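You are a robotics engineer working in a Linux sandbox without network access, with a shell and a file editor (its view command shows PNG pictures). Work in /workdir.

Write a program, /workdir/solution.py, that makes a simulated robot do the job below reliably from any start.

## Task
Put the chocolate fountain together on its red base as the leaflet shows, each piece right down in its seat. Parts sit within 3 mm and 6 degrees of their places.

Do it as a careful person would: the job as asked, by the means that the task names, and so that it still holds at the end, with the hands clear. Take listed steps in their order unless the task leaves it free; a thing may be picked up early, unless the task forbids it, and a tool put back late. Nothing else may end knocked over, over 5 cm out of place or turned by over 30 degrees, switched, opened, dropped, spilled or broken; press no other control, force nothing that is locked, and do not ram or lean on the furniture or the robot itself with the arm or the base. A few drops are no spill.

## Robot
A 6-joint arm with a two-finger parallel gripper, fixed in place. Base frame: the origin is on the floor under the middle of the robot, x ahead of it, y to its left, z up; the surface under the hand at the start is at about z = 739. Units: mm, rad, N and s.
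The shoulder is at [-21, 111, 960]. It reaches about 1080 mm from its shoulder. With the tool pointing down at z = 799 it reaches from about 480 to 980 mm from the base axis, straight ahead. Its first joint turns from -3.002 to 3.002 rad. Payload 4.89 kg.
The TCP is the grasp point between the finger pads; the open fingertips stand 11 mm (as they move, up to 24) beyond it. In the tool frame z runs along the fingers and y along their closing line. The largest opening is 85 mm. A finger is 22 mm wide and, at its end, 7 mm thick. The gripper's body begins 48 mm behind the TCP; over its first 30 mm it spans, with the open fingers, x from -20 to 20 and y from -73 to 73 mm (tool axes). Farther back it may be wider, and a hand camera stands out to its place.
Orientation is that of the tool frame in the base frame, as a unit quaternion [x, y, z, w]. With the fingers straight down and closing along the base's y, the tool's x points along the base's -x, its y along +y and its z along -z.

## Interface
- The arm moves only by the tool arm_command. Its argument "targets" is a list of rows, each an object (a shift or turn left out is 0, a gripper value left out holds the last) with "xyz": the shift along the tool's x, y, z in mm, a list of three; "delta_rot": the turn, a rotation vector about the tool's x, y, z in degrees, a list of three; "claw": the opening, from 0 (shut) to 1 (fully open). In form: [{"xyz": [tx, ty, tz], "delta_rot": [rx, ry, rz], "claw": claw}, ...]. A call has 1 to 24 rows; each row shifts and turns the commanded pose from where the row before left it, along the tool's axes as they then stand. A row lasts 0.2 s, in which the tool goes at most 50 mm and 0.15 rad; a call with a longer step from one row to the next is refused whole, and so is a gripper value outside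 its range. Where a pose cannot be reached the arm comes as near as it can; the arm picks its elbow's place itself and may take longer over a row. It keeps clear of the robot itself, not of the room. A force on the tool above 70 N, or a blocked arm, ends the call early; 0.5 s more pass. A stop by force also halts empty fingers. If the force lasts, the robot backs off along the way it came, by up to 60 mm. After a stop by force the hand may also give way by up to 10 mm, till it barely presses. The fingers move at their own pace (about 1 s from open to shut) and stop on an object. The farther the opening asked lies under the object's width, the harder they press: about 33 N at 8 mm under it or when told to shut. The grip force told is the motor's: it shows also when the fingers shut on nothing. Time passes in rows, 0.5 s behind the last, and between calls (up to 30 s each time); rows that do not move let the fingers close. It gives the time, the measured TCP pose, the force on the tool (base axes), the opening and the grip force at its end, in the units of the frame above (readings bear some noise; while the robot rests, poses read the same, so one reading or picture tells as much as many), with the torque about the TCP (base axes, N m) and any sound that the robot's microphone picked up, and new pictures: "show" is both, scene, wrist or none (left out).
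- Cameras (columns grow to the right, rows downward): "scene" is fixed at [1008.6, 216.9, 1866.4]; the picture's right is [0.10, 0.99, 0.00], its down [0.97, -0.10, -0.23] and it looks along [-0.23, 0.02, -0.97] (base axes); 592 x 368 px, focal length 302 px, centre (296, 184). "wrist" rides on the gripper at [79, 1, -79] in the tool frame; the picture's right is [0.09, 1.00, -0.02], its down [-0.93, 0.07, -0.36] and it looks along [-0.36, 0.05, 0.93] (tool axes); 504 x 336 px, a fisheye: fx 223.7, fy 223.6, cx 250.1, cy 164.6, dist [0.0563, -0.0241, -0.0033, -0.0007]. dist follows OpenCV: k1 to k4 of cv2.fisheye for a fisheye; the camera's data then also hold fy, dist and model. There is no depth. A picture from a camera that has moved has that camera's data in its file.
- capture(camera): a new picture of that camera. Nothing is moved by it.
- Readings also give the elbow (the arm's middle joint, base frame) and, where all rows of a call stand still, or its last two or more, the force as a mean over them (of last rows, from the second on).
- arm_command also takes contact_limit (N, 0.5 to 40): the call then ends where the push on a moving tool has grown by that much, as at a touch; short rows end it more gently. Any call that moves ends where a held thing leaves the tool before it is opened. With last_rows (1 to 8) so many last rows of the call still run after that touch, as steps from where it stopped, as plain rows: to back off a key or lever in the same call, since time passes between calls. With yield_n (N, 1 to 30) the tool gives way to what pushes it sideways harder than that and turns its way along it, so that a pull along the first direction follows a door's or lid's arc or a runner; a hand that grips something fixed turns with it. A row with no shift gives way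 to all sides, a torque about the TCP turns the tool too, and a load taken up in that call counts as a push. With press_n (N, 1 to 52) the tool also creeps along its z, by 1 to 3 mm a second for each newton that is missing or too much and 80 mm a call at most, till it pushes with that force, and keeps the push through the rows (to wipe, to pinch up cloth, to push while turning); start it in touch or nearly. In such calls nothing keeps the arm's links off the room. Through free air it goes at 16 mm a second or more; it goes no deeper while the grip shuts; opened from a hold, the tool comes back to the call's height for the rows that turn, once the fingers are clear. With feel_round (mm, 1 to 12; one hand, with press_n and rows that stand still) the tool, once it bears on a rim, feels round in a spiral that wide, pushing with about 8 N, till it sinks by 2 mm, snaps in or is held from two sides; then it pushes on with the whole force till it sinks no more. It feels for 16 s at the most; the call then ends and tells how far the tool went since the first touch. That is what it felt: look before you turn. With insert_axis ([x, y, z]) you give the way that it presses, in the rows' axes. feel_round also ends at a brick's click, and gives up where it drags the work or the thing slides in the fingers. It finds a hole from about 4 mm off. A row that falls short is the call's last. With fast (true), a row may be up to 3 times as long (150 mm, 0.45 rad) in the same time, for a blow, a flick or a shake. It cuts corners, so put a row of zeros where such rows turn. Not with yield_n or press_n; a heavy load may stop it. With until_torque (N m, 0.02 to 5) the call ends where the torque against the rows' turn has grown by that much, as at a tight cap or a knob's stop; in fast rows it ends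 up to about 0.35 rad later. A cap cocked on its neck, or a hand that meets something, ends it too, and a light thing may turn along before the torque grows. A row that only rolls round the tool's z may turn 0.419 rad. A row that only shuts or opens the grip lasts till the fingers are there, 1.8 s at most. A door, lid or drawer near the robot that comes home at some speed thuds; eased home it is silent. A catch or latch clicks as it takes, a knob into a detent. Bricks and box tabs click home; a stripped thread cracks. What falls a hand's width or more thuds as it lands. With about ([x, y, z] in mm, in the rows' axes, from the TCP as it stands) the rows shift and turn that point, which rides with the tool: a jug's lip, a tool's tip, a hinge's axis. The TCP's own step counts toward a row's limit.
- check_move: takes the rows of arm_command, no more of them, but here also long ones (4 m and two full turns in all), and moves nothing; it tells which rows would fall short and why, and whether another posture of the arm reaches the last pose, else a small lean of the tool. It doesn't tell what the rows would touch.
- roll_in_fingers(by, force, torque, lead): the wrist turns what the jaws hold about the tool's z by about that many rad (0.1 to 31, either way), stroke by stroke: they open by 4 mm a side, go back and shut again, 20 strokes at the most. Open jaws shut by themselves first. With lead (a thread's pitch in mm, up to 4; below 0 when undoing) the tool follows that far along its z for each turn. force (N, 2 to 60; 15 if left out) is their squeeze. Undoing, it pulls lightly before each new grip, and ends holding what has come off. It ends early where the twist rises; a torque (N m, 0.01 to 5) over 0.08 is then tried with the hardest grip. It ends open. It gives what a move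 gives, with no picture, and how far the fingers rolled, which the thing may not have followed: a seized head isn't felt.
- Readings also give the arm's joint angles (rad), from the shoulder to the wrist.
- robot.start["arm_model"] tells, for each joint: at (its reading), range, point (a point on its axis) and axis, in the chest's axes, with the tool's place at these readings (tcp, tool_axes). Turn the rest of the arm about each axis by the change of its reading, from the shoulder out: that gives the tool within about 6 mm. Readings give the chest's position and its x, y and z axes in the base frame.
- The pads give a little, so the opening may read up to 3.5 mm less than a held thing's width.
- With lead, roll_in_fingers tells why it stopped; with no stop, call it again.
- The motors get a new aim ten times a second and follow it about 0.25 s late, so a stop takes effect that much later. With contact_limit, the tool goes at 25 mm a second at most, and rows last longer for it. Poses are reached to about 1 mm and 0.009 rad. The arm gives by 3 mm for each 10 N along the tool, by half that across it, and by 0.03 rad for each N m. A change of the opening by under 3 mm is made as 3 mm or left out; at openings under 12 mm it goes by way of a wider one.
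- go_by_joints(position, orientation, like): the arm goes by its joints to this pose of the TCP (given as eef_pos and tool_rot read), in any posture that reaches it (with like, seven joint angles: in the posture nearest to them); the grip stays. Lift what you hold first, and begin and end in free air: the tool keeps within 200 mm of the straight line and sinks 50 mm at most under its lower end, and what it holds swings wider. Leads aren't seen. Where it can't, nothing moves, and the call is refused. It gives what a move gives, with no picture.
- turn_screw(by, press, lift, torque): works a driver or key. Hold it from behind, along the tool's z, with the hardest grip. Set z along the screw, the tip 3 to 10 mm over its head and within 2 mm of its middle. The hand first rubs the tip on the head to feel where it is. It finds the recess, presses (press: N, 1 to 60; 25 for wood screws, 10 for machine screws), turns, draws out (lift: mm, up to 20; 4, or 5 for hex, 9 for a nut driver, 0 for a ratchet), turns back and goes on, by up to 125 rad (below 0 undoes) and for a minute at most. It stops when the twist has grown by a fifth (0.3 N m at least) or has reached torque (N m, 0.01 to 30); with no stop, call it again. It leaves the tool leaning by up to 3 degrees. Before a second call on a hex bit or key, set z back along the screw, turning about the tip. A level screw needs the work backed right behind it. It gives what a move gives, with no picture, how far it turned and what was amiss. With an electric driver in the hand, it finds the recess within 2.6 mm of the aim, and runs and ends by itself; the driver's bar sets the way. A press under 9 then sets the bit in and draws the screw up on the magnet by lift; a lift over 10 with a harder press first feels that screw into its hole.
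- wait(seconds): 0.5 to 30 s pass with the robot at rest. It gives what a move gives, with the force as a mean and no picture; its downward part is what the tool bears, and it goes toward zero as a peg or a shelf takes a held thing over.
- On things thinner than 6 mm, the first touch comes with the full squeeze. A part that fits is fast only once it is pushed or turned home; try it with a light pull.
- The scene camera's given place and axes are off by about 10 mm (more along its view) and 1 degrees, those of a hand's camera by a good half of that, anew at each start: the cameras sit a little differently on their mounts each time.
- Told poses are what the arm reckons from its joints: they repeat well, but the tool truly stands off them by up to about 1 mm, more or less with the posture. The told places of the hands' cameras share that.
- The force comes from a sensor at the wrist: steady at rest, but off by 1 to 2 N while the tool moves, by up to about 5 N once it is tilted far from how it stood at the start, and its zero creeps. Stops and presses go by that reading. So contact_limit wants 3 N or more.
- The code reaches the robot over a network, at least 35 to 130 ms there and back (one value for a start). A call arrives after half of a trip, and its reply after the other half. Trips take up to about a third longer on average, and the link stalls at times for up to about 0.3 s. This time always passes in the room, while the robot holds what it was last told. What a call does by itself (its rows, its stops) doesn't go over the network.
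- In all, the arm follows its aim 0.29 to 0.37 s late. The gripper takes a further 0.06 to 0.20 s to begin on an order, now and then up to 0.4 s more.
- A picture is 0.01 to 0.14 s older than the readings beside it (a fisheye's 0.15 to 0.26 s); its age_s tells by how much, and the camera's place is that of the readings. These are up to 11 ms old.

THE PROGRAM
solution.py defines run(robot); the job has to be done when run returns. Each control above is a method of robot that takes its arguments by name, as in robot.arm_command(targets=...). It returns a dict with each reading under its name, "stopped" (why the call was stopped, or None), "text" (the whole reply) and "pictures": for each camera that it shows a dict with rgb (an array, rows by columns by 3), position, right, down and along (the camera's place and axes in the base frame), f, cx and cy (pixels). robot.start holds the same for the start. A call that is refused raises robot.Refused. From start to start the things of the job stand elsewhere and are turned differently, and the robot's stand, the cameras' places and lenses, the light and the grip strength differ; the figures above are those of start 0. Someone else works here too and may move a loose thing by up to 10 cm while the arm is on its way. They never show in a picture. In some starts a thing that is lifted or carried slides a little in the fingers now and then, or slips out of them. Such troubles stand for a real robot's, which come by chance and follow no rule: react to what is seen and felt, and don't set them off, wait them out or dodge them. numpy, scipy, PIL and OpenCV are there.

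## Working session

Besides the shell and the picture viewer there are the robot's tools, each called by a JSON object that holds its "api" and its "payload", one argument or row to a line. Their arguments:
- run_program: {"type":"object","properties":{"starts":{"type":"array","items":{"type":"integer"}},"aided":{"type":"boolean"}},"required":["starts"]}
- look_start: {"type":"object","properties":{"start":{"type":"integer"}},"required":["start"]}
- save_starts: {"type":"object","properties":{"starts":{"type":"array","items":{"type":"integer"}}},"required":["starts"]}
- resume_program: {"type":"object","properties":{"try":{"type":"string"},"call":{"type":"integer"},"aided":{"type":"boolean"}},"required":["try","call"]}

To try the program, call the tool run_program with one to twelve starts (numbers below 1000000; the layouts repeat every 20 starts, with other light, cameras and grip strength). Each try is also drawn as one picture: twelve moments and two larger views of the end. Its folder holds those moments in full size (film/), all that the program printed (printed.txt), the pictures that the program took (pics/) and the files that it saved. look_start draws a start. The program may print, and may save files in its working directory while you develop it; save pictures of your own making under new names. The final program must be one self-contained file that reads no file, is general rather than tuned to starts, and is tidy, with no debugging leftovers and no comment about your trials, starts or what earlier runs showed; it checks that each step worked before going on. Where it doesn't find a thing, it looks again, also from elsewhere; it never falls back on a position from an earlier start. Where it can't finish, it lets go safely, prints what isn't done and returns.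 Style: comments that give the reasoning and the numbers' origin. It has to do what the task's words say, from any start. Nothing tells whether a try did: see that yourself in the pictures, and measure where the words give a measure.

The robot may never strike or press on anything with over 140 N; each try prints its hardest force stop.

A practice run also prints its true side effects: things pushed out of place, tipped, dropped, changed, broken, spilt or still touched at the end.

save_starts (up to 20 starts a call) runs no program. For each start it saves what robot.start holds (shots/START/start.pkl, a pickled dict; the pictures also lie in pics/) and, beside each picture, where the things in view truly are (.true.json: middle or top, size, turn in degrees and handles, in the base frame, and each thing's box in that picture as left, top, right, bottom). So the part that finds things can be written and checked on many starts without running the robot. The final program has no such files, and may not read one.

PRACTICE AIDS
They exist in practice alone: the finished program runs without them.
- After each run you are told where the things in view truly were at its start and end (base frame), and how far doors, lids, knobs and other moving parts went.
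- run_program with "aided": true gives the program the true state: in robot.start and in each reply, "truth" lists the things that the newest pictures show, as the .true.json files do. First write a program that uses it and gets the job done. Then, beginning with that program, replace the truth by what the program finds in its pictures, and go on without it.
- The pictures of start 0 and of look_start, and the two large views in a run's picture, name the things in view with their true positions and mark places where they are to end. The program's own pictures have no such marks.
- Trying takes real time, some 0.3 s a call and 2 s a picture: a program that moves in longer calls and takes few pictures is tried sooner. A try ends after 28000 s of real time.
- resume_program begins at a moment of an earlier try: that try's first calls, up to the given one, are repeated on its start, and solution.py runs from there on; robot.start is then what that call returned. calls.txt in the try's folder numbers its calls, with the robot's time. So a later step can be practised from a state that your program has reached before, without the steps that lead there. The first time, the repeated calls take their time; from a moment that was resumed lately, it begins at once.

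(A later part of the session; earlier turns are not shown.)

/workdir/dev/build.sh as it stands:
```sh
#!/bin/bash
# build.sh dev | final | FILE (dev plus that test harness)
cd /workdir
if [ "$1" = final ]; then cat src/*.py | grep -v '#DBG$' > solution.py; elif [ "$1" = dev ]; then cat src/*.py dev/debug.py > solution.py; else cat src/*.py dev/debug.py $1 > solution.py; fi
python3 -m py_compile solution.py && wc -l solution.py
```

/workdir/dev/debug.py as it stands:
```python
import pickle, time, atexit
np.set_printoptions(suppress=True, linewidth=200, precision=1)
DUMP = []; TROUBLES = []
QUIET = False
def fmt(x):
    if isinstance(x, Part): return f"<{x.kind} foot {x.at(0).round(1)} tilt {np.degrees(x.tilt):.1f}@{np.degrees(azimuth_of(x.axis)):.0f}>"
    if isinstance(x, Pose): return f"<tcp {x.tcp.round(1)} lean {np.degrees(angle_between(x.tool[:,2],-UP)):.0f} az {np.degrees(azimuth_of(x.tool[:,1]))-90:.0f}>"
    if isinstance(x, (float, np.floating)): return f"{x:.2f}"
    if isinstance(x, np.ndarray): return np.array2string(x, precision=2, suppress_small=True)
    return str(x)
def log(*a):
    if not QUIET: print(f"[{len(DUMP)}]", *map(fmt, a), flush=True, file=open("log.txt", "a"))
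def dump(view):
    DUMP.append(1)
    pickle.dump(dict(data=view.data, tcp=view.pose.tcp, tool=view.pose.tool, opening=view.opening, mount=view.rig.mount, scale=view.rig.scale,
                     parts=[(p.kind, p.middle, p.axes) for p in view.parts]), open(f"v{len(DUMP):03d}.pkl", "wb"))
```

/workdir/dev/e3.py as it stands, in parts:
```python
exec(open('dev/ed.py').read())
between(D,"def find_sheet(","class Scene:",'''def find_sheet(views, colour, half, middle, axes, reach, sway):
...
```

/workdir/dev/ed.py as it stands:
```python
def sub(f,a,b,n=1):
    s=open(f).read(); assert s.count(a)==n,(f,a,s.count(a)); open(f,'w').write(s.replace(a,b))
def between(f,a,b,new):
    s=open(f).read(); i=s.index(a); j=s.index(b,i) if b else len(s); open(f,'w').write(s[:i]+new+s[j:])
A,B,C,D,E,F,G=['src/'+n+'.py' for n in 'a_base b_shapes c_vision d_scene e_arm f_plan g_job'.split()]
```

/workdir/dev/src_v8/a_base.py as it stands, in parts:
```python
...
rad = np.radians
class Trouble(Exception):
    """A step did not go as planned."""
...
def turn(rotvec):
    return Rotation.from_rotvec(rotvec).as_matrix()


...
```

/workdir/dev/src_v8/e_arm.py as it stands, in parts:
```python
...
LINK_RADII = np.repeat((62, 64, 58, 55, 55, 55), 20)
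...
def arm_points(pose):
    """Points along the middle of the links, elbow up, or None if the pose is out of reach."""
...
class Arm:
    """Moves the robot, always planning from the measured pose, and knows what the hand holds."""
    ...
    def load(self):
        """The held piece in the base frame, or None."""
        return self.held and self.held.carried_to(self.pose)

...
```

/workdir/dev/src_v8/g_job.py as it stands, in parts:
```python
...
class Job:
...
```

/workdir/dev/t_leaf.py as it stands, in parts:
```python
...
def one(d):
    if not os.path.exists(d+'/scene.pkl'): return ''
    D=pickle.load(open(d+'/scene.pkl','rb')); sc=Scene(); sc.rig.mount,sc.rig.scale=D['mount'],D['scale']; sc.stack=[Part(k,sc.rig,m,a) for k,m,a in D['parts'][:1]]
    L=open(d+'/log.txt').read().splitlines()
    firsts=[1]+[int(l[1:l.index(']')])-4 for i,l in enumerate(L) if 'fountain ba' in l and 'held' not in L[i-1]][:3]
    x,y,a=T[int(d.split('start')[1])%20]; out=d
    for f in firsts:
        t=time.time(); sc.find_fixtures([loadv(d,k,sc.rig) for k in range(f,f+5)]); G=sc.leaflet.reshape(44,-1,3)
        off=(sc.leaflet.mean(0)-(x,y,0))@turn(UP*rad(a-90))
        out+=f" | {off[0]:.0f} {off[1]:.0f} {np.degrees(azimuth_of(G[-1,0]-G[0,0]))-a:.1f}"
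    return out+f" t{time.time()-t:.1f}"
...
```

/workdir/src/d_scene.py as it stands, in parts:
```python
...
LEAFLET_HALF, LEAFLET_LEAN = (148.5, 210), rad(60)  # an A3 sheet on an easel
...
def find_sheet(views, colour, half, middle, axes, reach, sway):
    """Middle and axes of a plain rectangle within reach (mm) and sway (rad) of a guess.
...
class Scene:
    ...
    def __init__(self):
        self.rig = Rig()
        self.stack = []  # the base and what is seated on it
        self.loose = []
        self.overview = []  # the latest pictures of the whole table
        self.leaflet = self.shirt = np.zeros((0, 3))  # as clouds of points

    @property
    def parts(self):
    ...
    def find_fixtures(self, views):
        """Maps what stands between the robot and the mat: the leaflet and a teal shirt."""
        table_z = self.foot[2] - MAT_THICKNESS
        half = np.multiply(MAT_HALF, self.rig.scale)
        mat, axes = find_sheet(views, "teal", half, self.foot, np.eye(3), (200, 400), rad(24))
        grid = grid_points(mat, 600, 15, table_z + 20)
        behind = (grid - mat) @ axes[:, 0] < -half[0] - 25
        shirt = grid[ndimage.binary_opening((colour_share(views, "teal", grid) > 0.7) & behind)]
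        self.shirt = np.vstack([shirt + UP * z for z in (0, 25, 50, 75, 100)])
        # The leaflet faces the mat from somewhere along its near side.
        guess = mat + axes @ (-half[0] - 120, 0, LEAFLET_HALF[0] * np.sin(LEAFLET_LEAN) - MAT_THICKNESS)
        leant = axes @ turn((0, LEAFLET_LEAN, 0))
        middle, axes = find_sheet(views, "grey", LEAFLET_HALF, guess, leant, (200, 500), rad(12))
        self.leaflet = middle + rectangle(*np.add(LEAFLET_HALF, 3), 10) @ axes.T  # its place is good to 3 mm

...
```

```bash
cd /workdir && cat src/e_arm.py
```

```text
# --------------------------------------------------------------------------------- the arm

# The arm's lengths, from robot.start["arm_model"].
SHOULDER = np.array([60.0, 0.0, 960.0])
UPPER_ARM, UPPER_ASIDE, FOREARM, WRIST_ASIDE, WRIST_LINK, HAND_LENGTH = 425, 138, 392, 134, 100, 242
# Upper arm, elbow, forearm and the three wrist housings, rounded up.
LINK_RADII = np.repeat((62, 64, 58, 55, 55, 55), 20)
ROOMY = 60  # clearances beyond this are not told apart


def wrist_frame(tcp, forward):
    """The wrist's centre, the elbow's axis, and the tool's x if the last joint stood at zero."""
    centre = tcp - HAND_LENGTH * forward
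    out = centre - SHOULDER
    hinge = heading(azimuth_of(out) + np.arccos(min(WRIST_ASIDE / level_length(out), 1)))
    return centre, hinge, unit(np.cross(hinge, forward))


def roll_of(pose):
    x, y, _ = wrist_frame(pose.tcp, pose.tool[:, 2])[2] @ pose.tool
    return np.arctan2(-y, x)


def arm_points(pose):
    """Points along the middle of the links, elbow up, or None if the pose is out of reach."""
    forward = pose.tool[:, 2]
    centre, hinge, back = wrist_frame(pose.tcp, forward)
    wrist = centre + WRIST_LINK * back
    end = wrist - WRIST_ASIDE * hinge
    span, along = np.linalg.norm(end - SHOULDER), unit(end - SHOULDER)
    # Stay off the straight elbow, the last joint's stops (3.05 rad) and the straight wrist.
    if not 220 < span < UPPER_ARM + FOREARM - 12 or abs(roll_of(pose)) > 2.9 or abs(hinge @ forward) > 0.85:
        return None
    bend = np.arccos((UPPER_ARM ** 2 + span ** 2 - FOREARM ** 2) / (2 * UPPER_ARM * span))
    elbow = SHOULDER + UPPER_ARM * (np.cos(bend) * along + np.sin(bend) * np.cross(along, hinge))
    # The joints' housings stand out a little beyond the links' ends.
    links = [(SHOULDER + UPPER_ASIDE * hinge, elbow + UPPER_ASIDE * hinge), (elbow + (UPPER_ASIDE + 30) * hinge, elbow),
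             (elbow, end), (end - 15 * hinge, wrist), (wrist + 20 * back, centre),
             (centre - 20 * forward, centre + 90 * forward)]
    return np.vstack([np.linspace(a, b, 20) for a, b in links])


def hand_boxes(opening, camera):
    """The hand's +y half as boxes (low and high corner) in the tool frame."""
    half, tip = opening / 2, finger_reach(opening)
    x, y, z = camera
    return np.array([
        ((-11, half, tip - 38), (11, half + 12, tip)),  # pad
        ((-14, half, tip - 55), (14, half + 25, tip - 38)),  # finger
        ((-20, 14, -80), (20, 73, tip - 55)),  # links
        ((-20, 0, -80), (20, 40, -48)),  # palm
        ((-37, 0, -150), (37, 45, -78)),  # body
        ((-54, 0, -115), (-32, 16, -77)),  # connector
        ((x - 13, 0, z - 30), (x + 18, abs(y) + 15, z + 2)),  # camera
        ((37, 0, z - 35), (x, 16, z - 10)),  # its bracket
    ])


def path(start, goal, step):
    """Poses from start (left out) to goal, at most step mm and 0.003 step rad apart.

    The last joint's angle is interpolated, so the hand never turns through that joint's stop.
    """
    rolls = roll_of(start), roll_of(goal)
    for count in range(int(np.linalg.norm(goal.tcp - start.tcp) / step) + 1, 400, 2):
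        poses = [start]
        for t in np.arange(1, count + 1) / count:
            tcp = start.tcp + t * (goal.tcp - start.tcp)
            z = unit(start.tool[:, 2] + t * (goal.tool[:, 2] - start.tool[:, 2]))
            x = turn(z * np.interp(t, (0, 1), rolls)) @ wrist_frame(tcp, z)[2]
            poses.append(Pose(tcp, np.column_stack([x, np.cross(z, x), z])))
            if np.trace(poses[-2].tool.T @ poses[-1].tool) < 1 + 2 * np.cos(0.003 * step):
                break
        else:
            return poses[1:]
    raise Trouble("the wrist cannot make that turn")


def raised(pose, height):
    """The pose lifted to a height, and drawn in towards the shoulder as far as reach demands."""
    pose = pose.shifted(UP * max(height - pose.tcp[2], 0))
    inward = -heading(azimuth_of(pose.tcp))
    options = (pose.shifted(inward * d) for d in range(0, 300, 20))
    return next((p for p in options if arm_points(p.shifted(-10 * inward)) is not None), pose)


def ways(start, goal):
    """Yields the corners of ways from start to goal, the lowest first; then those of ways with
    the hand plumb at the middle, which get a hand that leans far round the straight wrist."""
    heights = [0, *np.arange(min(start.tcp[2], goal.tcp[2]) + 35, 1250, 35)]
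    middle = (start.tcp + goal.tcp) / 2
    for detour, height in itertools.product(([], [Pose(middle, leaning(azimuth_of(middle), 0))]), heights):
        yield [start] + [raised(p, height) for p in (start, *detour, goal) if p.tcp[2] < height] + [goal]


class Arm:
    """Moves the robot, always planning from the measured pose, and knows what the hand holds."""

    def __init__(self, robot, scene):
        self.robot, self.scene, self.reading = robot, scene, robot.start
        self.camera = (robot.start["pictures"]["wrist"]["position"] - self.pose.tcp) @ self.pose.tool
        self.held = None  # a Part in the tool frame

    @property
    def pose(self):
        return Pose(np.array(self.reading["eef_pos"], float), Rotation.from_quat(self.reading["tool_rot"]).as_matrix())

    @property
    def opening(self):
        return self.reading["grip_width"]

    @property
    def load(self):
        """The held piece in the base frame, or None."""
        return self.held and self.held.carried_to(self.pose)

    @property
    def push(self):
        """The upward force on the hand."""
        return self.reading["ft_force"][2]

    def clearance(self, pose, opening, obstacles, held=None):
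        """The gap (mm) that arm, hand and held piece leave at a pose; below 0 if out of reach."""
        links, boxes = arm_points(pose), hand_boxes(opening, self.camera)
        # Only the fingers may come down to the mat.
        lowest = pose.tcp[2] + (boxes[2:] * pose.tool[2])[..., ::2].min(1).sum(1).min()
        if links is None or (self.scene.stack and lowest < self.scene.foot[2] + 5):
            return -1
        gap = np.min(np.minimum(obstacles.query(links, distance_upper_bound=ROOMY + 70)[0],
                                links[:, 2] - TABLE_Z) - LINK_RADII)
        near = (obstacles.data[obstacles.query_ball_point(pose.tcp - 65 * pose.tool[:, 2], 120 + ROOMY)]
                - pose.tcp) @ pose.tool
        near[:, 1] = np.abs(near[:, 1])
        for low, high in boxes:
            gap = np.linalg.norm(near - np.clip(near, low, high), axis=1).min(initial=gap)
        if held:
            skin = held.carried_to(pose).skin()
            gap = min(gap, obstacles.query(skin, distance_upper_bound=ROOMY)[0].min(),
                      skin[:, 2].min() - self.scene.foot[2])
        return min(gap, ROOMY)

    def note(self, reading):
        self.reading = reading
        if reading.get("sound"): log("  sound", reading["sound"])  #DBG
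        # Over the fountain, fingers that have lost a piece close on the 18 mm of the auger.
        if self.held and self.opening < (5 if self.held.shape.flight else 24):
            kind, self.held = self.held.kind, None
            log("  SLIP at", self.pose, self.opening, reading["stopped"])  #DBG
            raise Trouble(f"the {kind} slipped out of the fingers")

    def follow(self, poses, **limits):
        """Runs one row for each pose, and tells whether the hand got through unhindered."""
        for start in range(0, len(poses), 24):  # a call takes 24 rows
            chain = [self.pose] + poses[start:start + 24]
            rows = [{"xyz": ((b.tcp - a.tcp) @ a.tool).tolist(),
                     "delta_rot": Rotation.from_matrix(a.tool.T @ b.tool).as_rotvec(degrees=True).tolist()}
                    for a, b in zip(chain, chain[1:])]
            self.note(self.robot.arm_command(targets=rows, **limits))
            if self.reading["stopped"] or np.linalg.norm(self.pose.tcp - chain[-1].tcp) > 15:
                log("  stopped:", str(self.reading["stopped"])[11:50], self.pose, "short", chain[-1].tcp - self.pose.tcp, "F", self.reading["ft_force"])  #DBG
                if "left the tool" in str(self.reading["stopped"]):
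                    self.note(self.robot.wait(seconds=1))  # by then fingers that are empty have shut
                return False
        return True

    def creep(self, goal, step=5.0, force=5.0):
        """Goes straight and slowly, and tells whether it got there without a touch.

        The force reading is off by up to 2 N in motion, so 5 N is the lightest sure touch.
        """
        return self.follow(path(self.pose, goal, step), contact_limit=float(np.clip(force, 5, 40)))

    def route(self, goal, room):
        """The corners of the first way to goal that leaves this room, or else of the roomiest."""
        obstacles = self.scene.obstacles(self.scene.parts)
        start, best = self.pose, (-np.inf, None)
        # Wherever the arm is, it may leave; but it will not go where there is no room at all.
        ends = [(p.tcp, max(self.clearance(p, self.opening, obstacles, self.held), least))
                for p, least in ((start, -1), (goal, 4))]
        for stops in ways(start, goal):
            spare = np.inf
            for pose in (p for a, b in zip(stops, stops[1:]) for p in path(a, b, 25)):
                # Near its ends a way cannot be roomier than they are.
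                wanted = min(room, *(gap - 3 + 0.1 * np.linalg.norm(pose.tcp - tcp) for tcp, gap in ends))
                gap = self.clearance(pose, self.opening, obstacles, self.held)
                spare = min(spare, gap / wanted if wanted > 0.5 else spare)
                if spare <= best[0]:
                    break
            best = max(best, (spare, stops), key=first)
            if spare >= 1:
                break
        if best[0] < 0.5:
            raise Trouble("there is no clear way for the arm")
        return best[1]

    def travel(self, goal):
        # Pieces are carried gently; the faster empty hand cuts corners, and needs more room.
        step, room = (15, 25) if self.held else (40, 40)
        stops = self.route(goal, room)
        if not self.follow([p for a, b in zip(stops, stops[1:]) for p in path(a, b, step)]):
            raise Trouble("the arm was stopped on its way")

    def set_opening(self, width):
        self.note(self.robot.arm_command(targets=[{"claw": min(width / 85, 1)}]))

    def look(self):
        self.note(self.robot.wait(seconds=0.5))  # pictures lag the readings by up to 0.26 s
        parts = self.scene.parts + ([self.load] if self.held else [])
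        picture = self.robot.capture(camera="wrist")["pictures"]["wrist"]
        dump(View(picture, self.pose, self.opening, self.scene.rig, parts))  #DBG
        return View(picture, self.pose, self.opening, self.scene.rig, parts)
```

```bash
cd /workdir && cat src/g_job.py
```

```text
# --------------------------------------------------------------------------------- the job

HIGH = TABLE_Z + 350  # the fingertips are then 60 mm over the leaflet, the tallest thing about
ATTEMPTS = 10  # for each step; getting a fallen piece upright again may take several

# Stations to look at a point from: the hand's turn and lean (degrees), and how far it stands back and aside.
ALL_ROUND = ((70, 35, 90, 30), (100, 0, -20, 40), (0, 0, 20, -70),
             (0, 40, 100, 0), (-50, 35, 80, 0), (-100, 0, -20, -40))
IN_FRONT = ((30, 42, 110, 0), (0, 42, 110, 0), (-30, 42, 110, 0))

# Sideways corrections for a piece that stops short.  A spigot finds its socket from 1.5 mm off
# (0.7 mm of play and a chamfer), so these two rings cover errors of up to 4 mm.
NUDGES = [np.zeros(3)] + [r * heading(a) for r, count in ((1.5, 6), (3.0, 9))
                          for a in np.linspace(0, 2 * np.pi, count, endpoint=False)]


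def is_seated(part, seat):
    """Whether the part sits within the task's 3 mm and 6 degrees.

    Sideways the test is looser: if a piece is that far down, its socket has centred it.
    """
    off = part.middle - seat.middle
    return abs(off[2]) < 3 and level_length(off) < 6 and part.tilt < rad(6)


class Job:
    def __init__(self, robot):
        self.robot, self.scene = robot, Scene()
        self.arm = Arm(robot, self.scene)
        self.plan = Planner(self.arm, self.scene)
        self.sweeps = 0
        self.calibrated = False
        self.close_ups = []  # pictures that contradicted the scene, kept for the next search
        self.taken_from = None  # the pose in which the held piece was gripped

    # ---- looking round

    def look_from_above(self, azimuth, radius):
        # The camera is tilted 25 degrees towards the fingers; leaning back makes up for half of that.
        self.arm.travel(raised(Pose(heading(azimuth) * radius, leaning(azimuth, rad(-14))), HIGH))
        if self.arm.opening < 50:
            self.arm.set_opening(85)
        return self.arm.look()

    def sweep(self, towards):
        """Five pictures along the mat, from other places each time."""
        radius, shift = ((730, 0), (770, 7), (670, -7))[self.sweeps % 3]
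        self.sweeps += 1
        side = 1 if azimuth_of(self.arm.pose.tcp) > azimuth_of(towards) else -1
        self.scene.overview = [self.look_from_above(azimuth_of(towards) + rad(side * a + shift), radius)
                               for a in (28, 14, 0, -14, -28)]
        return list(self.scene.overview)

    def circle(self, point, stations=ALL_ROUND):
        """Pictures from those of the stations round a point at which the hand has room."""
        views = []
        for turned, lean, back, aside in stations:
            azimuth = azimuth_of(point) + rad(turned)
            pose = raised(Pose(point + turn(UP * azimuth) @ (-back, aside, 0), leaning(azimuth, rad(lean))), 0)
            if self.arm.clearance(pose, self.arm.opening, self.scene.obstacles(self.scene.parts)) > 40:
                self.arm.travel(pose)
                views.append(self.arm.look())
        return views

    def get_bearings(self):
        """Finds the base, the fixtures and the pieces, and calibrates the hand's camera on them."""
        arm, scene = self.arm, self.scene
        arm.travel(raised(arm.pose, HIGH))
        for hint in base_hints(self.robot.capture(camera="scene")["pictures"]["scene"]):
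            if scene.find_base(self.sweep(hint), hint):
                break
        else:
            self.look_from_above(-np.copysign(rad(40), arm.pose.tcp[1]), 500)  # the arm may have hidden it
            raise Trouble("the red base is not to be seen")
        scene.find_fixtures(scene.overview)
        # Turning the hand tells the camera's mounting error from the base's own position.
        # 250 mm up, the hand is well over the standing auger.
        views = scene.overview + self.circle(scene.foot + UP * 250)
        if not scene.find_base(views, scene.foot):
            raise Trouble("the pictures of the base do not agree")
        scene.find_fixtures(scene.overview)
        scene.search(views)
        fit(scene.parts, views, (2, 1.5, 1.5), calibrate=True)
        self.calibrated = True
        log("rig", scene.rig.mount * [1e3, 1e3, 1e3, 1, 1, 1], f"{scene.rig.scale:.4f}")  #DBG
        for p in scene.parts: log(" ", p, support(p, views))  #DBG
        pickle.dump(dict(mount=scene.rig.mount, scale=scene.rig.scale, fixtures=scene.leaflet, parts=[(p.kind, p.middle, p.axes) for p in scene.parts]), open("scene.pkl", "wb")); pickle.dump(self.robot.start, open("start.pkl", "wb"))  #DBG
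        if scene.missing():
            self.take_stock()

    def take_stock(self):
        """Looks over the whole table again, and from more places if a piece is missing."""
        scene = self.scene
        views = self.sweep(scene.foot)
        if not (scene.follow_fountain(views) or scene.follow_fountain(views, 120)):
            raise Trouble("the fountain is not to be seen")
        # From above its pieces hide one another.  It is up to 270 mm tall.
        views += self.circle(scene.foot + UP * 260, IN_FRONT) + self.close_ups
        self.close_ups = []
        scene.update(views)
        if scene.missing():
            scene.search(views + self.circle(scene.foot + UP * 320) + self.sweep(scene.foot), efforts=3)
        for p in scene.loose: log("  stock", p)  #DBG

    # ---- handling

    def watch_held(self, strict=True):
        """Takes a picture and finds in it how the held piece now lies in the fingers; one that
        is only to be put down (not strict) need not be made out."""
        view = self.arm.look()
        pose, held = view.pose, self.arm.held
        # One picture tells depth and tilt poorly, so the piece is first taken not to have moved.
        part = held.carried_to(pose)
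        if is_hidden(part, [view]):
            return view
        fit([part], [view], slack=0.2, sway=0.003)
        score = support(part, [view])
        # Between flat pads it can only slide along them and turn about their normal.  The auger
        # is held by a few points of its flight, and may also roll and skew; a piece that is on
        # the auger can do little but slide along that.
        slides = [(x, 0, z) for x in (-7, 0, 7) for z in (-6, 0, 6, 12)]
        slight, wide = ([turn((0, a, 0)) for a in rad(span)] for span in (range(-21, 22, 7), range(-60, 61, 10)))
        if held.shape.flight:
            wide = [turn(rad((a, b, 0))) @ turn(held.axis * rad(spin)) for a in range(-16, 17, 8)
                    for b in range(-16, 17, 8) for spin in range(0, 360, 60)]
        elif self.scene.is_on_auger(part, 15):
            slides, slight, wide = np.outer(range(-6, 25, 5), held.axis), slight[3:4], slight[2:5]
        pivot = UP * GRIP_DEPTH
        for enough, turns in ((0.7, slight), (0.5, wide)):
            if score < enough:
                guesses = [held.posed(pivot + by + t @ (held.middle - pivot), t @ held.axes).carried_to(pose)
                           for t in turns for by in slides]
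                slid = best_pose(best_pose(guesses, [view], 3, 3, keep=5)[1].lookalikes(), [view], 3, 3, keep=4)
                between_pads = slid[1].in_hand(pose).at(held.to_own(pivot)[2])
                if slid[0] > max(score + 0.1, STILL_THERE) and abs(between_pads[1]) < 2.5:
                    score, part = slid
        log("  held", score, "d", part.in_hand(pose).at(0) - held.at(0), "rot", np.degrees(np.cross(held.axis, part.in_hand(pose).axis)), part, "w", self.arm.opening, "F", self.arm.reading.get("mean force"))  #DBG
        if strict and score < 0.25:
            raise Trouble(f"the {held.kind} has turned in the fingers")
        held = self.arm.held = part.in_hand(pose)
        if strict and held.to_own(pivot)[2] > 145:  # the pads then have one point of the flight, and it swings
            raise Trouble("the auger has slid down to its end")
        return view

    def pick_up(self, part, grip, strict=True):
        """Comes down on a piece, checking it in three pictures, grips it, and lifts it unless it is threaded."""
        arm, scene = self.arm, self.scene
        held, way = part.in_hand(grip), self.plan.way_up(part)
        lying, threaded = part.tilt > rad(45), scene.is_threaded(part)
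        self.plan.used.append(grip)
        log("pick", part, grip, "gap", arm.clearance(grip, open_width(part, grip), scene.obstacles([p for p in scene.parts if p is not part])))  #DBG
        arm.set_opening(open_width(part, grip))
        arm.travel(grip.shifted(UP * hover_height(scene.stack) if threaded else way[2]))
        for shift in (way[1], way[0], None):
            view = arm.look()
            seen = track(part, view)
            # From afar a column looks much the same either way up.
            score, flipped = best_pose(part.flipped(), [view], 3, 3)
            other_way = [flipped] if score > max(support(part, [view]) + 0.05, FOUND) and not threaded else []
            if other_way or not seen:
                scene.loose = [p for p in scene.loose if p is not part] + other_way
                self.close_ups = [view]
                raise Trouble(f"the {part.kind} does not lie as it was seen before")
            if shift is not None:
                tool = swing(grip.tool @ held.axis, part.axis) @ grip.tool
                goal = Pose(part.middle - tool @ held.middle + shift, tool)
                # Beside a lying piece the fingertips come within a millimetre or two of the ground.
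                if not arm.creep(goal) and np.linalg.norm(arm.pose.tcp - goal.tcp) > (7 if lying else 3):
                    raise Trouble(f"the hand touched something on its way to the {part.kind}")
        if lying and part.shape.flight:  # it is so thin that they have to go right down
            arm.creep(arm.pose.shifted(UP * -6), step=1.2)
            arm.follow([arm.pose.shifted(UP * 1)])
        scene.loose.remove(part)
        arm.held, self.taken_from = squared(part.in_hand(arm.pose)), arm.pose
        arm.set_opening(0)
        self.watch_held(strict)
        if not threaded:
            if not all(arm.creep(self.taken_from.shifted(shift), force=15) for shift in way[1:]):
                raise Trouble(f"the {part.kind} is caught on something")
            self.watch_held(strict)

    def let_go(self, part):
        """Opens the fingers and backs out; gives the piece as two pictures then show it, or None."""
        arm = self.arm
        arm.held = None
        arm.set_opening(max(open_width(part, arm.pose), arm.opening + 10))
        views = [arm.look()]
        self.back_out()
        views.append(arm.look())
        score, found = best_pose([part], views, 4, 4)
        log("  released", part, "->", score, found)  #DBG
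        found.views = views
        return found if score > STILL_THERE else None

    def back_out(self):
        """Draws the open fingers 45 mm away, along themselves or upwards, whichever has more room."""
        arm, obstacles = self.arm, self.scene.obstacles(self.scene.parts)
        arm.creep(max(arm.pose.shifted(-45 * arm.pose.tool[:, 2]), raised(arm.pose, arm.pose.tcp[2] + 45),
                      key=lambda pose: min(arm.clearance(pose, arm.opening, obstacles), 10)))

    def lower(self, foot, top):
        """Lowers the held piece until its foot bears on the seat, over which the auger stands by top."""
        arm = self.arm
        kind, axis, weight = arm.held.kind, arm.held.axis, arm.push
        fit_length = 15 if kind == "auger" else SPIGOT  # the auger goes over the motor's shaft

        def over(point, height):
            return carrying(arm.held, point + UP * height, arm.pose.tool)

        def left():
            return arm.load.at(0)[2] - foot[2]

        # Each stage mends the aim while it goes down, as that is when the arm is most exact.
        stages = ([top + 20, top + 5] if top > 30 else []) + [fit_length + 22, fit_length + 5, -5]
        for height in [h for h in stages if h < left()]:
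            # A column may fit the auger snugly, and then takes a firm push all the way.  A socket
            # is first felt for lightly: pressed on a rim, a piece would turn in the fingers.
            light = 25 if height > 0 else max(arm.push - weight, 0) + 6
            tries = [(nudge, light) for nudge in NUDGES[:7]] + [(nudge, light + 20) for nudge in NUDGES]
            for count, (nudge, force) in enumerate(tries):
                if count:
                    arm.follow([arm.pose.shifted(UP * 3)])
                    arm.creep(over(foot + nudge, left() + 1), force=25)
                arrived = arm.creep(over(foot + nudge, height), 4.0 if height > 0 else 1.2, force + weight - arm.push)
                log(" stage", height, "nudge", nudge, force, "arrived", arrived, "off", arm.load.at(0) - foot, "push", arm.push - weight)  #DBG
                if not arrived and 1.5 < left() < fit_length - 2.5:  # it has entered, but sits tight
                    arm.creep(arm.pose.shifted(UP * -(left() + 12)), 1.2, force + 20)
                    log(" firm", left())  #DBG
                self.watch_held()
                if height < 0 and abs(left()) < 2.5:
                    return
                if angle_between(axis, arm.held.axis) > rad(12):  # the hand has no room planned to follow it
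                    raise Trouble(f"the {kind} keeps turning in the fingers")
                if arrived and height > 0:
                    foot = foot + nudge
                    break
            else:
                break
        raise Trouble(f"the {kind} does not go into its seat")

    def bring_over(self):
        """Carries the held piece over the fountain, and makes sure of both in a picture."""
        arm, scene, stack = self.arm, self.scene, self.scene.stack
        pose = self.plan.seating(arm.held, stack, scene.loose)
        if pose:
            # It stays low until it is beside the fountain, so that it cannot fall far.
            away, obstacles = (arm.pose.tcp - pose.tcp) * (1, 1, 0), scene.obstacles(scene.parts)
            on_mat = pose.shifted(scene.foot - seat_on(stack).at(0) + unit(away) * min(level_length(away), 220))
            for beside in (on_mat.shifted(UP * (LIFT + more)) for more in (0, 35, 70, 105)):
                if arm.clearance(beside, arm.opening, obstacles, arm.held) > 20:
                    arm.travel(beside)
                    break
            arm.travel(pose.shifted(UP * hover_height(stack)))
            views = [self.watch_held()]
            if not scene.follow_fountain(views) and not is_there(scene.landmark(views), views, GONE):
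                raise Trouble("the fountain is no longer where it was")
        if not pose or not self.plan.seating(arm.held, stack, scene.loose):
            raise Trouble(f"the {arm.held.kind} cannot be seated as it is held")

    def put_on(self):
        """Seats the held piece, and adds it to the stack once it is seen to sit right."""
        arm, scene = self.arm, self.scene
        if scene.is_threaded(arm.load):  # it has only to be set straight
            on_axis = np.r_[seat_on(scene.stack).middle[:2], arm.load.at(0)[2]]
            arm.creep(carrying(arm.held, on_axis, arm.pose.tool), force=25)
        else:
            self.bring_over()
        seat = seat_on(scene.stack)
        self.lower(seat.at(0), headroom(scene.stack))
        felt = arm.load
        part = self.let_go(felt)
        if part: log("SEATED?", part.kind, part.at(0) - seat.at(0), part.middle - seat.middle, np.degrees(part.tilt), "t", self.arm.reading["time"])  #DBG
        if not part or not is_seated(part, seat):
            scene.loose += [part] if part else []
            raise Trouble(f"the {seat.kind} is not right down in its seat")
        scene.add_to_stack(part, felt)

    def put_down(self, later_stack):
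        """Sets the held piece down in a better place, or else back where it came from."""
        arm = self.arm
        pose = self.plan.resting(arm.held, self.scene.loose, later_stack, arm.pose.tcp) or self.taken_from
        log("put down", pose, arm.held.carried_to(pose))  #DBG
        arm.travel(pose.shifted(UP * LIFT))
        self.watch_held(strict=False)
        if arm.creep(pose.shifted(UP * 15)):
            # It may have shifted in the fingers, so it goes down till it is felt to touch.
            height = arm.load.skin()[:, 2].min() - self.scene.foot[2] + MAT_THICKNESS
            arm.creep(arm.pose.shifted(UP * -(height + 10)), step=1.2)
        expected = arm.load
        self.scene.loose.append(self.let_go(expected) or expected)

    def next_step(self):
        """Seats the next piece, or moves one that is out of the hand's way to where it is not."""
        scene, plan = self.scene, self.plan
        kind = STEPS[len(scene.stack)][0]
        for part in plan.choices(scene.stack, scene.loose)[:1]:
            view = self.look_from_above(azimuth_of(part.middle), np.clip(level_length(part.middle), 600, 770))
            if not all(is_there(p, [view]) for p in scene.loose if level_length(p.middle - view.eye) < 450):
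                self.take_stock()
        choices = plan.choices(scene.stack, scene.loose)
        if scene.missing()[kind]:  # it might be on the auger already
            raise Trouble(f"the {kind} is not to be seen")
        part = choices[0]
        fetch, shift = plan.next_piece(scene.stack, scene.loose), None
        if not fetch:
            # The hand needs up to 200 mm of room beside a piece.
            neighbours = [p for p in scene.loose if 0 < level_length(p.middle - part.middle) < 200]
            shift = plan.shifting((p, scene.stack) for p in choices + neighbours)
        elif kind == "auger":  # once it stands it bars the way to the far side, so that is cleared first
            shift = plan.shifting(plan.stranded())
        if shift:
            part, later_stack, grip = shift
            self.pick_up(part, grip, strict=False)
            self.put_down(later_stack)
        elif fetch:
            self.pick_up(*fetch)
            self.put_on()
        else:
            self.close_ups = self.circle(part.middle + UP * 150)  # perhaps it lies otherwise than it seemed
            scene.loose.remove(part)
            raise Trouble(f"the hand cannot get at the {kind}")

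    def withdraw(self):
        """Gets the hand empty and clear after a trouble."""
        arm, scene = self.arm, self.scene
        part = arm.load
        if not part:
            if arm.opening > 5:
                arm.set_opening(max(arm.opening, 50))
            self.back_out()
        elif scene.is_on_auger(part):
            scene.loose.append(self.let_go(part) or part)  # lifted, it might pull the auger out
        else:
            arm.creep(arm.pose.shifted(UP * 30), force=15)
            self.put_down(scene.stack)

    def work(self):
        """Does what is left of the job, from whatever state an earlier attempt has left."""
        if self.calibrated:
            self.withdraw()
            self.take_stock()
        else:
            self.get_bearings()
        for _ in range(2 * len(STEPS)):  # a bound on moving pieces about
            if len(self.scene.stack) == len(STEPS):
                return
            self.next_step()
            if len(self.scene.stack) == len(STEPS):
                self.take_stock()
        raise Trouble("moving the pieces about does not help")

    def give_up(self):
        """Leaves nothing in the hand and the hand clear."""
        arm = self.arm
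        with contextlib.suppress(Trouble, self.robot.Refused):
            self.withdraw()
        with contextlib.suppress(Trouble, self.robot.Refused):
            if arm.held:  # there is no way to a free place, so it is set on whatever is under it
                arm.held = None
                arm.creep(arm.pose.shifted(UP * (TABLE_Z - arm.pose.tcp[2])))
                arm.set_opening(arm.opening + 20)
            arm.creep(raised(arm.pose, HIGH))


def run(robot):
    job, setbacks = Job(robot), collections.Counter()
    while setbacks[len(job.scene.stack)] < ATTEMPTS:
        try:
            job.work()
            print("The fountain is put together; each piece was felt and seen to sit in its seat.")
            return
        except (Trouble, robot.Refused) as trouble:
            print(f"Trouble: {trouble}.")
            setbacks[len(job.scene.stack)] += 1
            log("TROUBLE", trouble)  #DBG
            TROUBLES.append(str(trouble))  #DBG
            if TROUBLES[-3:].count(str(trouble)) > 2 and "slipped" not in str(trouble): break  #DBG
    job.give_up()
    left = [f"putting on the {kind}" for kind, _, _ in STEPS[max(len(job.scene.stack), 1):]]
    print(f"Not done: {', '.join(left + ['the last check'])}.")
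```

```bash
cd /workdir && time python3 dev/t_17b.py; time python3 dev/t_plan.py runs/020_start57 runs/022_start77 runs/024_start97 runs/030_start19397 runs/032_start37757 2>&1 | cut -c1-900
```

```text
<medium tier foot [869.7 662.1 751.9] tilt 7.6@33>
leaflet [456.5  546.78 875.26] [ 410.36  325.47 1006.46] [ 352.55  747.53 1006.46]
   -0.5 14 <tcp [859.6 653.  798.6] lean 48 az 39> 777 link 1 7 [ 367.29  300.2  1045.67] [ 410.36  325.47 1006.46] [  8.16  -0.5   26.45  15.52 103.62 188.62]
   -1 15 <tcp [856.  656.9 797.2] lean 54 az 24> 782 link 1 11 [ 368.34  294.13 1023.58] [ 410.36  325.47 1006.46] [ 15.73  -8.85   8.43  64.46  64.63 160.07]
   -1 15 <tcp [858.8 652.4 797.2] lean 54 az 39> 772 link 1 7 [ 369.32  299.98 1038.86] [ 410.36  325.47 1006.46] [  2.79  -5.82  19.45   7.5   84.29 175.08]
leaflet [462.39 549.97 875.26] [ 419.6   327.99 1006.46] [ 355.41  749.13 1006.46]
   7.0 14 <tcp [859.6 653.  798.6] lean 48 az 39> 777 link 1 7 [ 367.29  300.2  1045.67] [ 419.6   327.99 1006.46] [ 16.08   7.04  26.45  15.52  97.09 188.62]
   6.5 13 <tcp [860.3 653.5 799.7] lean 42 az 39> 787 link 1 7 [ 366.56  301.28 1044.47] [ 419.6   327.99 1006.46] [ 16.07   6.51  41.02  31.99 118.05 202.44]
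   2.7 14 <tcp [856.9 657.3 798.6] lean 48 az 24> 787 link 1 11 [ 368.28  292.64 1030.35] [ 419.6   327.99 1006.46] [ 26.15   2.73   9.78  66.32  79.31 180.87]
leaflet [461.47 550.08 875.26] [ 418.69  328.1  1006.46] [ 354.49  749.23 1006.46]
   6.4 14 <tcp [859.6 653.  798.6] lean 48 az 39> 777 link 1 7 [ 367.29  300.2  1045.67] [ 418.69  328.1  1006.46] [ 15.32   6.41  26.45  15.52  97.86 188.62]
   5.9 13 <tcp [860.3 653.5 799.7] lean 42 az 39> 787 link 1 7 [ 366.56  301.28 1044.47] [ 418.69  328.1  1006.46] [ 15.29   5.86  41.02  31.99 118.82 202.44]
   2.1 14 <tcp [856.9 657.3 798.6] lean 48 az 24> 787 link 1 11 [ 368.28  292.64 1030.35] [ 418.69  328.1  1006.46] [ 25.29   2.09  10.37  66.32  80.08 181.64]
leaflet [461.47 549.08 875.26] [ 418.69  327.1  1006.46] [ 354.49  748.23 1006.46]
   6.0 14 <tcp [859.6 653.  798.6] lean 48 az 39> 777 link 1 7 [ 367.29  300.2  1045.67] [ 418.69  327.1  1006.46] [ 15.19   6.02  26.45  15.52  98.01 188.62]
   5.5 13 <tcp [860.3 653.5 799.7] lean 42 az 39> 787 link 1 7 [ 366.56  301.28 1044.47] [ 418.69  327.1  1006.46] [ 15.18   5.49  41.02  31.99 118.95 202.44]
   1.6 14 <tcp [856.9 657.3 798.6] lean 48 az 24> 787 link 1 11 [ 368.28  292.64 1030.35] [ 418.69  327.1  1006.46] [ 25.19   1.56   9.59  66.32  80.22 181.78]
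30  -1  -1  -1  -1  -1  -1  -1  -1  -1  -1  -1  -1  -1  -1  -1  -1  -1
33  -1  -1  -1  -1  -1  -1  -1  -1  -1  -1  -1  -1  -1  -1  -1  -1  -1
36  -1  -1  -1  -1  -1  -1  -1  -1  -1  -1  -1  -1  -1  -1  -1  -1  -1
39  -1  -1  -1  -1  -1  -1  -1  -1  -1  -1  -1  -1  -1  -1  -1  -1  -1
42  -1  -1  -1  -1  -1  -1  -1  -1  -7  -9  -1  -1  -1  -1  -1  -1  -1
45  -1  -1  -1  -1  -1  -5  -2  -1  -1  -2  -6 -12  -1  -1  -1  -1  -1
48  -1  -1  -1  -1  -5  -1   2   4   4   2  -2  -7 -15  -1  -1  -1  -1
51  -1  -1  -1  -1  -3   1   4   6   6   4   0  -5 -13 -21  -1  -1  -1
54  -1  -1  -1 -15  -2   2   5   7   7   5  -5 -12 -14 -21 -27  -1  -1
57  -1  -1 -17 -17  -4   1   4   6   6  -2 -16 -26 -28 -29 -35  -1  -1
60  -1  -1 -30 -21  -7  -0   2   4   3  -9 -26 -39 -42 -24 -28 -31  -1
63  -1  -1 -33 -18  -4  -1  -1  -1  -1  -6 -21 -31 -34 -37 -44 -45  -1
57 6 bas r746 25 c39>12 low1 n2 | aug r685 42 c60>60 low0 n3 | col r951 42 c36>12 low0 n3 | lar r836 42 c58>13 n3 | col r815 42 c51>12 low0 n3 | SHIFT <medium tier foot [862.6 661.7 750.4] tilt 7.4@38> <tcp [852.8 653.4 798. ] lean 43 az 39> c6 <medium tier foot [753.7 455.3 757. ] tilt 0.0@66> | med r881 42 c28>13 low0 n3 | col r903 42 c33>12 low0 n3 | sma r659 42 c23>13 n3 | cro r981 42 c60>20 low0 n2
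77 6 bas r748 25 c36>12 low0 n2 | aug r686 42 c60>60 low0 n3 | col r953 42 c34>12 low0 n3 | lar r838 42 c57>13 n3 | col r817 42 c50>12 low0 n3 | SHIFT <medium tier foot [865.8 660.2 750.9] tilt 7.7@30> <tcp [856.6 651.3 798.6] lean 42 az 39> c4 <medium tier foot [755.8 454.4 757.1] tilt 0.0@98> | med r882 42 c28>13 low0 n3 | col r905 42 c52>12 low0 n3 | sma r660 42 c24>13 n3 | cro r983 42 c60>20 low0 n2
97 6 bas r748 25 c38>12 low0 n2 | aug r686 42 c60>60 low0 n3 | col r954 42 c36>12 low0 n3 | lar r837 42 c58>13 n3 | col r817 42 c51>12 low0 n3 | SHIFT <medium tier foot [864.9 661.4 750.1] tilt 7.9@42> <tcp [854.3 653.1 796.8] lean 48 az 39> c3 <medium tier foot [753.  451.6 767.9] tilt 12.0@60> | med r881 42 c36>13 low11 n3 | col r904 42 c32>12 low0 n3 | sma r660 42 c23>13 n3 | cro r982 42 c60>20 low0 n2
97 6 bas r747 25 c38>12 low1 n2 | aug r686 42 c60>60 low0 n3 | col r952 42 c32>12 low0 n3 | lar r837 42 c58>13 n3 | col r816 42 c51>12 low0 n3 | SHIFT <medium tier foot [863.8 663.4 749.7] tilt 7.6@39> <tcp [854.1 655.2 797.4] lean 42 az 40> c3 <medium tier foot [754.7 456.  756.8] tilt 0.0@-63> | med r882 42 c30>13 low0 n3 | col r904 42 c35>12 low0 n3 | sma r660 42 c24>13 n3 | cro r983 42 c60>20 low0 n2
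57 5 bas r748 25 c36>12 low0 n2 | aug r686 42 c60>60 low0 n3 | col r954 42 c38>12 low0 n3 | lar r839 42 c58>13 n3 | col r817 42 c51>12 low0 n3 | SHIFT <medium tier foot [864.8 661.7 751.1] tilt 6.2@-11> <tcp [855.  648.7 797.8] lean 46 az 39> c7 <medium tier foot [755.4 456.9 757.7] tilt 0.0@88> | med r883 42 c29>13 low0 n3 | col r905 42 c29>12 low0 n3 | sma r661 42 c24>13 n3 | cro r983 42 c60>20 low0 n2
real	0m34.651s
user	0m33.206s
sys	0m0.162s

real	1m2.031s
user	1m0.680s
sys	0m0.127s
```

```bash
cd /workdir && cat > /tmp/e1.py <<'EOF'
exec(open('dev/ed.py').read())
sub(D,'''        self.leaflet = self.shirt = np.zeros((0, 3))  # as clouds of points
''','''        self.leaflet = self.shirt = np.zeros((0, 3))  # as clouds of points
        self.leaflet_pose = None
''')
sub(D,'''        leant = axes @ turn((0, LEAFLET_LEAN, 0))
        middle, axes = find_sheet(views, "grey", LEAFLET_HALF, guess, leant, (200, 500), rad(12))
        self.leaflet = ''','''        self.leaflet_pose = guess, axes @ turn((0, LEAFLET_LEAN, 0))
        self.find_leaflet(views, (200, 500), rad(12))

    def find_leaflet(self, views, reach=0, sway=0):
        """Maps the leaflet, which stands within reach and sway of where it was taken to be."""
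        self.leaflet_pose = middle, axes = find_sheet(views, "grey", LEAFLET_HALF, *self.leaflet_pose, reach, sway)
        self.leaflet = ''')
sub(G,'''            raise Trouble("the fountain is not to be seen")
''','''            raise Trouble("the fountain is not to be seen")
        scene.find_leaflet(views)
''')
EOF
python3 /tmp/e1.py && sed -i 's/t=time.time(); sc.find_fixtures(\[loadv(d,k,sc.rig) for k in range(f,f+5)\])/t=time.time(); (sc.find_fixtures if f==1 else sc.find_leaflet)([loadv(d,k,sc.rig) for k in range(f,f+5)])/' dev/t_leaf.py && cat dev/common.py | head -30 && dev/build.sh dev && time python3 dev/t_leaf.py
```

```text
import sys,pickle,glob,json,time,os; sys.path.insert(0,'dev')
os.environ['OMP_NUM_THREADS']='1'; os.environ['OPENBLAS_NUM_THREADS']='1'
for f in sorted(glob.glob('src/[a-y]*.py')): exec(compile(open(f).read(),f,'exec'))
from mont import mont
np.set_printoptions(suppress=True,linewidth=200,precision=2)
short={'fountain motor base':'base','fountain basin':'basin','fountain auger':'auger','column piece':'column piece','large fountain tier':'large tier','medium fountain tier':'medium tier','small fountain tier':'small tier','fountain crown':'crown'}
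def load(f,rig):
    d=pickle.load(open(f,'rb'))
    return View(d,Pose(np.array(d['eef']),Rotation.from_quat(d['rot']).as_matrix()),d['width'],rig)
def overlay(v,parts,size=500,crop=True):
    pxs=[v.outline(p)[1] for p in parts]; px=np.vstack(pxs)
    if crop and len(px): lo=np.maximum(px.min(0)-12,0).astype(int); hi=(px.max(0)+12).astype(int)
    else: lo=np.array([0,0]); hi=np.array(v.rgb.shape[1::-1])
    S=size/(hi-lo).max()
    im=cv2.resize(v.data['rgb'][lo[1]:hi[1],lo[0]:hi[0],::-1],None,fx=S,fy=S,interpolation=cv2.INTER_CUBIC)
    for q in px: cv2.circle(im,tuple(np.round((q-lo+0.5)*S-0.5).astype(int)),1 if S>1.8 else 0,(0,255,0),-1)
    return im
exec(open('dev/debug.py').read())
np.set_printoptions(suppress=True,linewidth=200,precision=2)
def loadv(run,n,rig=None):
    d=pickle.load(open(f'{run}/v{n:03d}.pkl','rb'))
    if rig is None: rig=Rig(); rig.mount,rig.scale=d['mount'],d['scale']
    return View(d['data'],Pose(d['tcp'],d['tool']),d['opening'],rig,[Part(k,rig,m,a) for k,m,a in d['parts']])
1642 solution.py
runs/030_start17355 | 22 0 -0.3 | 22 -1 -0.4 | 22 1 -0.4 | 22 -1 -0.6 t1.2
runs/030_start18376 | 22 1 0.0 | 22 3 0.0 | 22 2 0.2 t1.1
runs/030_start19397 | 21 1 -0.5 | 26 5 0.6 | 26 5 0.8 | 27 4 0.6 t1.2
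runs/030_start20418 | 21 1 0.1 | 21 2 -0.1 | 21 2 0.3 | 21 2 0.1 t1.1
runs/030_start21439 | 22 1 -0.3 | 20 3 -0.8 t1.2
runs/030_start22440 | 21 1 0.1 | 22 2 -0.1 t1.2
runs/030_start23461 | 21 0 0.4 | 22 2 -0.3 | 21 0 0.4 | 23 -1 -0.5 t1.2
runs/030_start24482 | 23 0 0.0 | 23 0 0.2 t1.2
runs/031_start25503 | 21 1 0.4 | 21 1 0.4 t1.2
runs/031_start26524 | 20 1 -0.3 | 20 2 -0.5 t1.1
runs/031_start27545 | 21 2 -0.4 | 21 1 -0.4 | 22 0 -0.4 t1.1
runs/031_start28566 | 23 1 0.3 | 22 2 0.5 t1.0
runs/031_start29587 | 22 2 0.3 | 21 3 0.1 t1.0
runs/031_start30608 | 20 3 -0.2 | 21 3 0.0 | 21 1 0.0 t1.0
runs/031_start31629 | 21 1 0.2 | 21 2 -0.1 | 22 1 0.2 t1.1
runs/031_start32650 | 21 1 -0.2 | 20 3 -0.4 | 22 2 0.2 | 20 3 0.0 t1.1
runs/032_start33671 | 23 1 0.5 | 21 1 0.3 | 23 1 0.3 t1.1
runs/032_start35713 | 21 2 0.2 | 19 3 -0.2 | 22 1 0.3 t1.1
runs/032_start36734 | 21 2 -0.5 | 22 3 0.1 | 21 3 -0.6 t1.0
runs/032_start37757 | 22 2 -0.2 | 22 2 -0.4 | 28 4 0.5 | 27 4 0.7 t1.0
runs/032_start38782 | 22 1 0.1 | 22 1 -0.1 | 21 0 0.3 t1.1
runs/032_start39811 | 23 0 0.3 | 23 0 0.5 | 23 1 0.3 t1.1
runs/032_start40832 | 21 1 -0.6 | 22 1 -0.6 | 21 2 -0.6 t1.0
real	1m38.749s
user	3m9.727s
sys	0m0.996s
```

```bash
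cd /workdir && cat dev/debug.py && cat dev/slide.py | head -30; python3 - <<'EOF'
import json,glob
f=glob.glob('/workdir/shots/17/pics/*scene*.true.json')+glob.glob('/workdir/shots/17/*scene*.true.json')
print(f); 
for t in json.load(open(f[0])) if isinstance(json.load(open(f[0])),list) else [json.load(open(f[0]))]: print(str(t)[:300])
EOF
```

```text
import pickle, time, atexit
np.set_printoptions(suppress=True, linewidth=200, precision=1)
DUMP = []; TROUBLES = []
QUIET = False
def fmt(x):
    if isinstance(x, Part): return f"<{x.kind} foot {x.at(0).round(1)} tilt {np.degrees(x.tilt):.1f}@{np.degrees(azimuth_of(x.axis)):.0f}>"
    if isinstance(x, Pose): return f"<tcp {x.tcp.round(1)} lean {np.degrees(angle_between(x.tool[:,2],-UP)):.0f} az {np.degrees(azimuth_of(x.tool[:,1]))-90:.0f}>"
    if isinstance(x, (float, np.floating)): return f"{x:.2f}"
    if isinstance(x, np.ndarray): return np.array2string(x, precision=2, suppress_small=True)
    return str(x)
def log(*a):
    if not QUIET: print(f"[{len(DUMP)}]", *map(fmt, a), flush=True, file=open("log.txt", "a"))
def dump(view):
    DUMP.append(1)
    pickle.dump(dict(data=view.data, tcp=view.pose.tcp, tool=view.pose.tool, opening=view.opening, mount=view.rig.mount, scale=view.rig.scale,
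                     parts=[(p.kind, p.middle, p.axes) for p in view.parts]), open(f"v{len(DUMP):03d}.pkl", "wb"))

_set, _put_on = Arm.set_opening, Job.put_on
SLIDES = [52, 45, 38, 20]
JOB = []
_init = Job.__init__
def init(self, robot):
    _init(self, robot); JOB.append(self)
Job.__init__ = init
def set_opening(self, width):
    if width == 0 and self.held and self.held.kind == "auger" and SLIDES and self.load.tilt < 0.2:
        d = SLIDES.pop(0) + np.random.uniform(-3, 3)
        log("HARNESS slide", d)
        self.creep(self.pose.shifted(UP * d))
        JOB[0].taken_from = self.pose
    _set(self, width)
Arm.set_opening = set_opening
class Done(Exception): pass
def put_on(self):
    _put_on(self)
    if len(self.scene.stack) == 4: raise Done
Job.put_on = put_on
_run = run
class Never(list):
    def append(self, x): pass
TROUBLES = Never()
def run(robot):
    try: _run(robot)
    except Done: print("harness done")
['/workdir/shots/17/pics/000_scene.true.json']
{'time_s': 0.0, 'things': [{'name': 'fountain motor base', 'centre': [815.0, 235.0, 799.0], 'size': [157.0, 157.0, 85.0], 'yaw': -49.0, 'tilt': 0, 'foot_top_z': [757.0, 841.0], 'box': [250, 172, 286, 209]}, {'name': 'fountain basin', 'centre': [744.0, -73.0, 776.0], 'size': [187.0, 187.0, 39.0], 'ya
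```

```bash
cd /workdir && cat > dev/leafwatch.py <<'EOF'

_follow = Arm.follow
def follow(self, poses, **limits):
    near = len(self.scene.stack) == 6 and np.linalg.norm(poses[-1].tcp[:2] - (860, 660)) < 260
    if not near: return _follow(self, poses, **limits)
    a = self.pose
    r = _follow(self, poses, **limits)
    t = self.robot.capture(camera="scene").get("truth")
    th = t["things"] if isinstance(t, dict) and "things" in t else t
    if isinstance(th, dict): th = th.get("scene", th); th = th["things"] if isinstance(th, dict) else th
    ob = cKDTree(self.scene.leaflet)
    gaps = np.array([(ob.query(arm_points(p))[0] - LINK_RADII).reshape(6, 20).min(1) for p in poses if arm_points(p) is not None])
    log("LEAF", a, "->", self.pose, [(x.get("centre"), x.get("yaw"), x.get("tilt")) for x in th if "leaflet" in x["name"]], gaps.min(0) if len(gaps) else None, "elbow", self.reading["elbow"])
    return r
Arm.follow = follow
class Done(Exception): pass
_put_on = Job.put_on
def put_on(self):
    _put_on(self)
    if len(self.scene.stack) == 7: raise Done
Job.put_on = put_on
_run = run
def run(robot):
    try: _run(robot)
    except Done: print("harness done")
EOF
dev/build.sh dev/leafwatch.py
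```

```text
1667 solution.py
```

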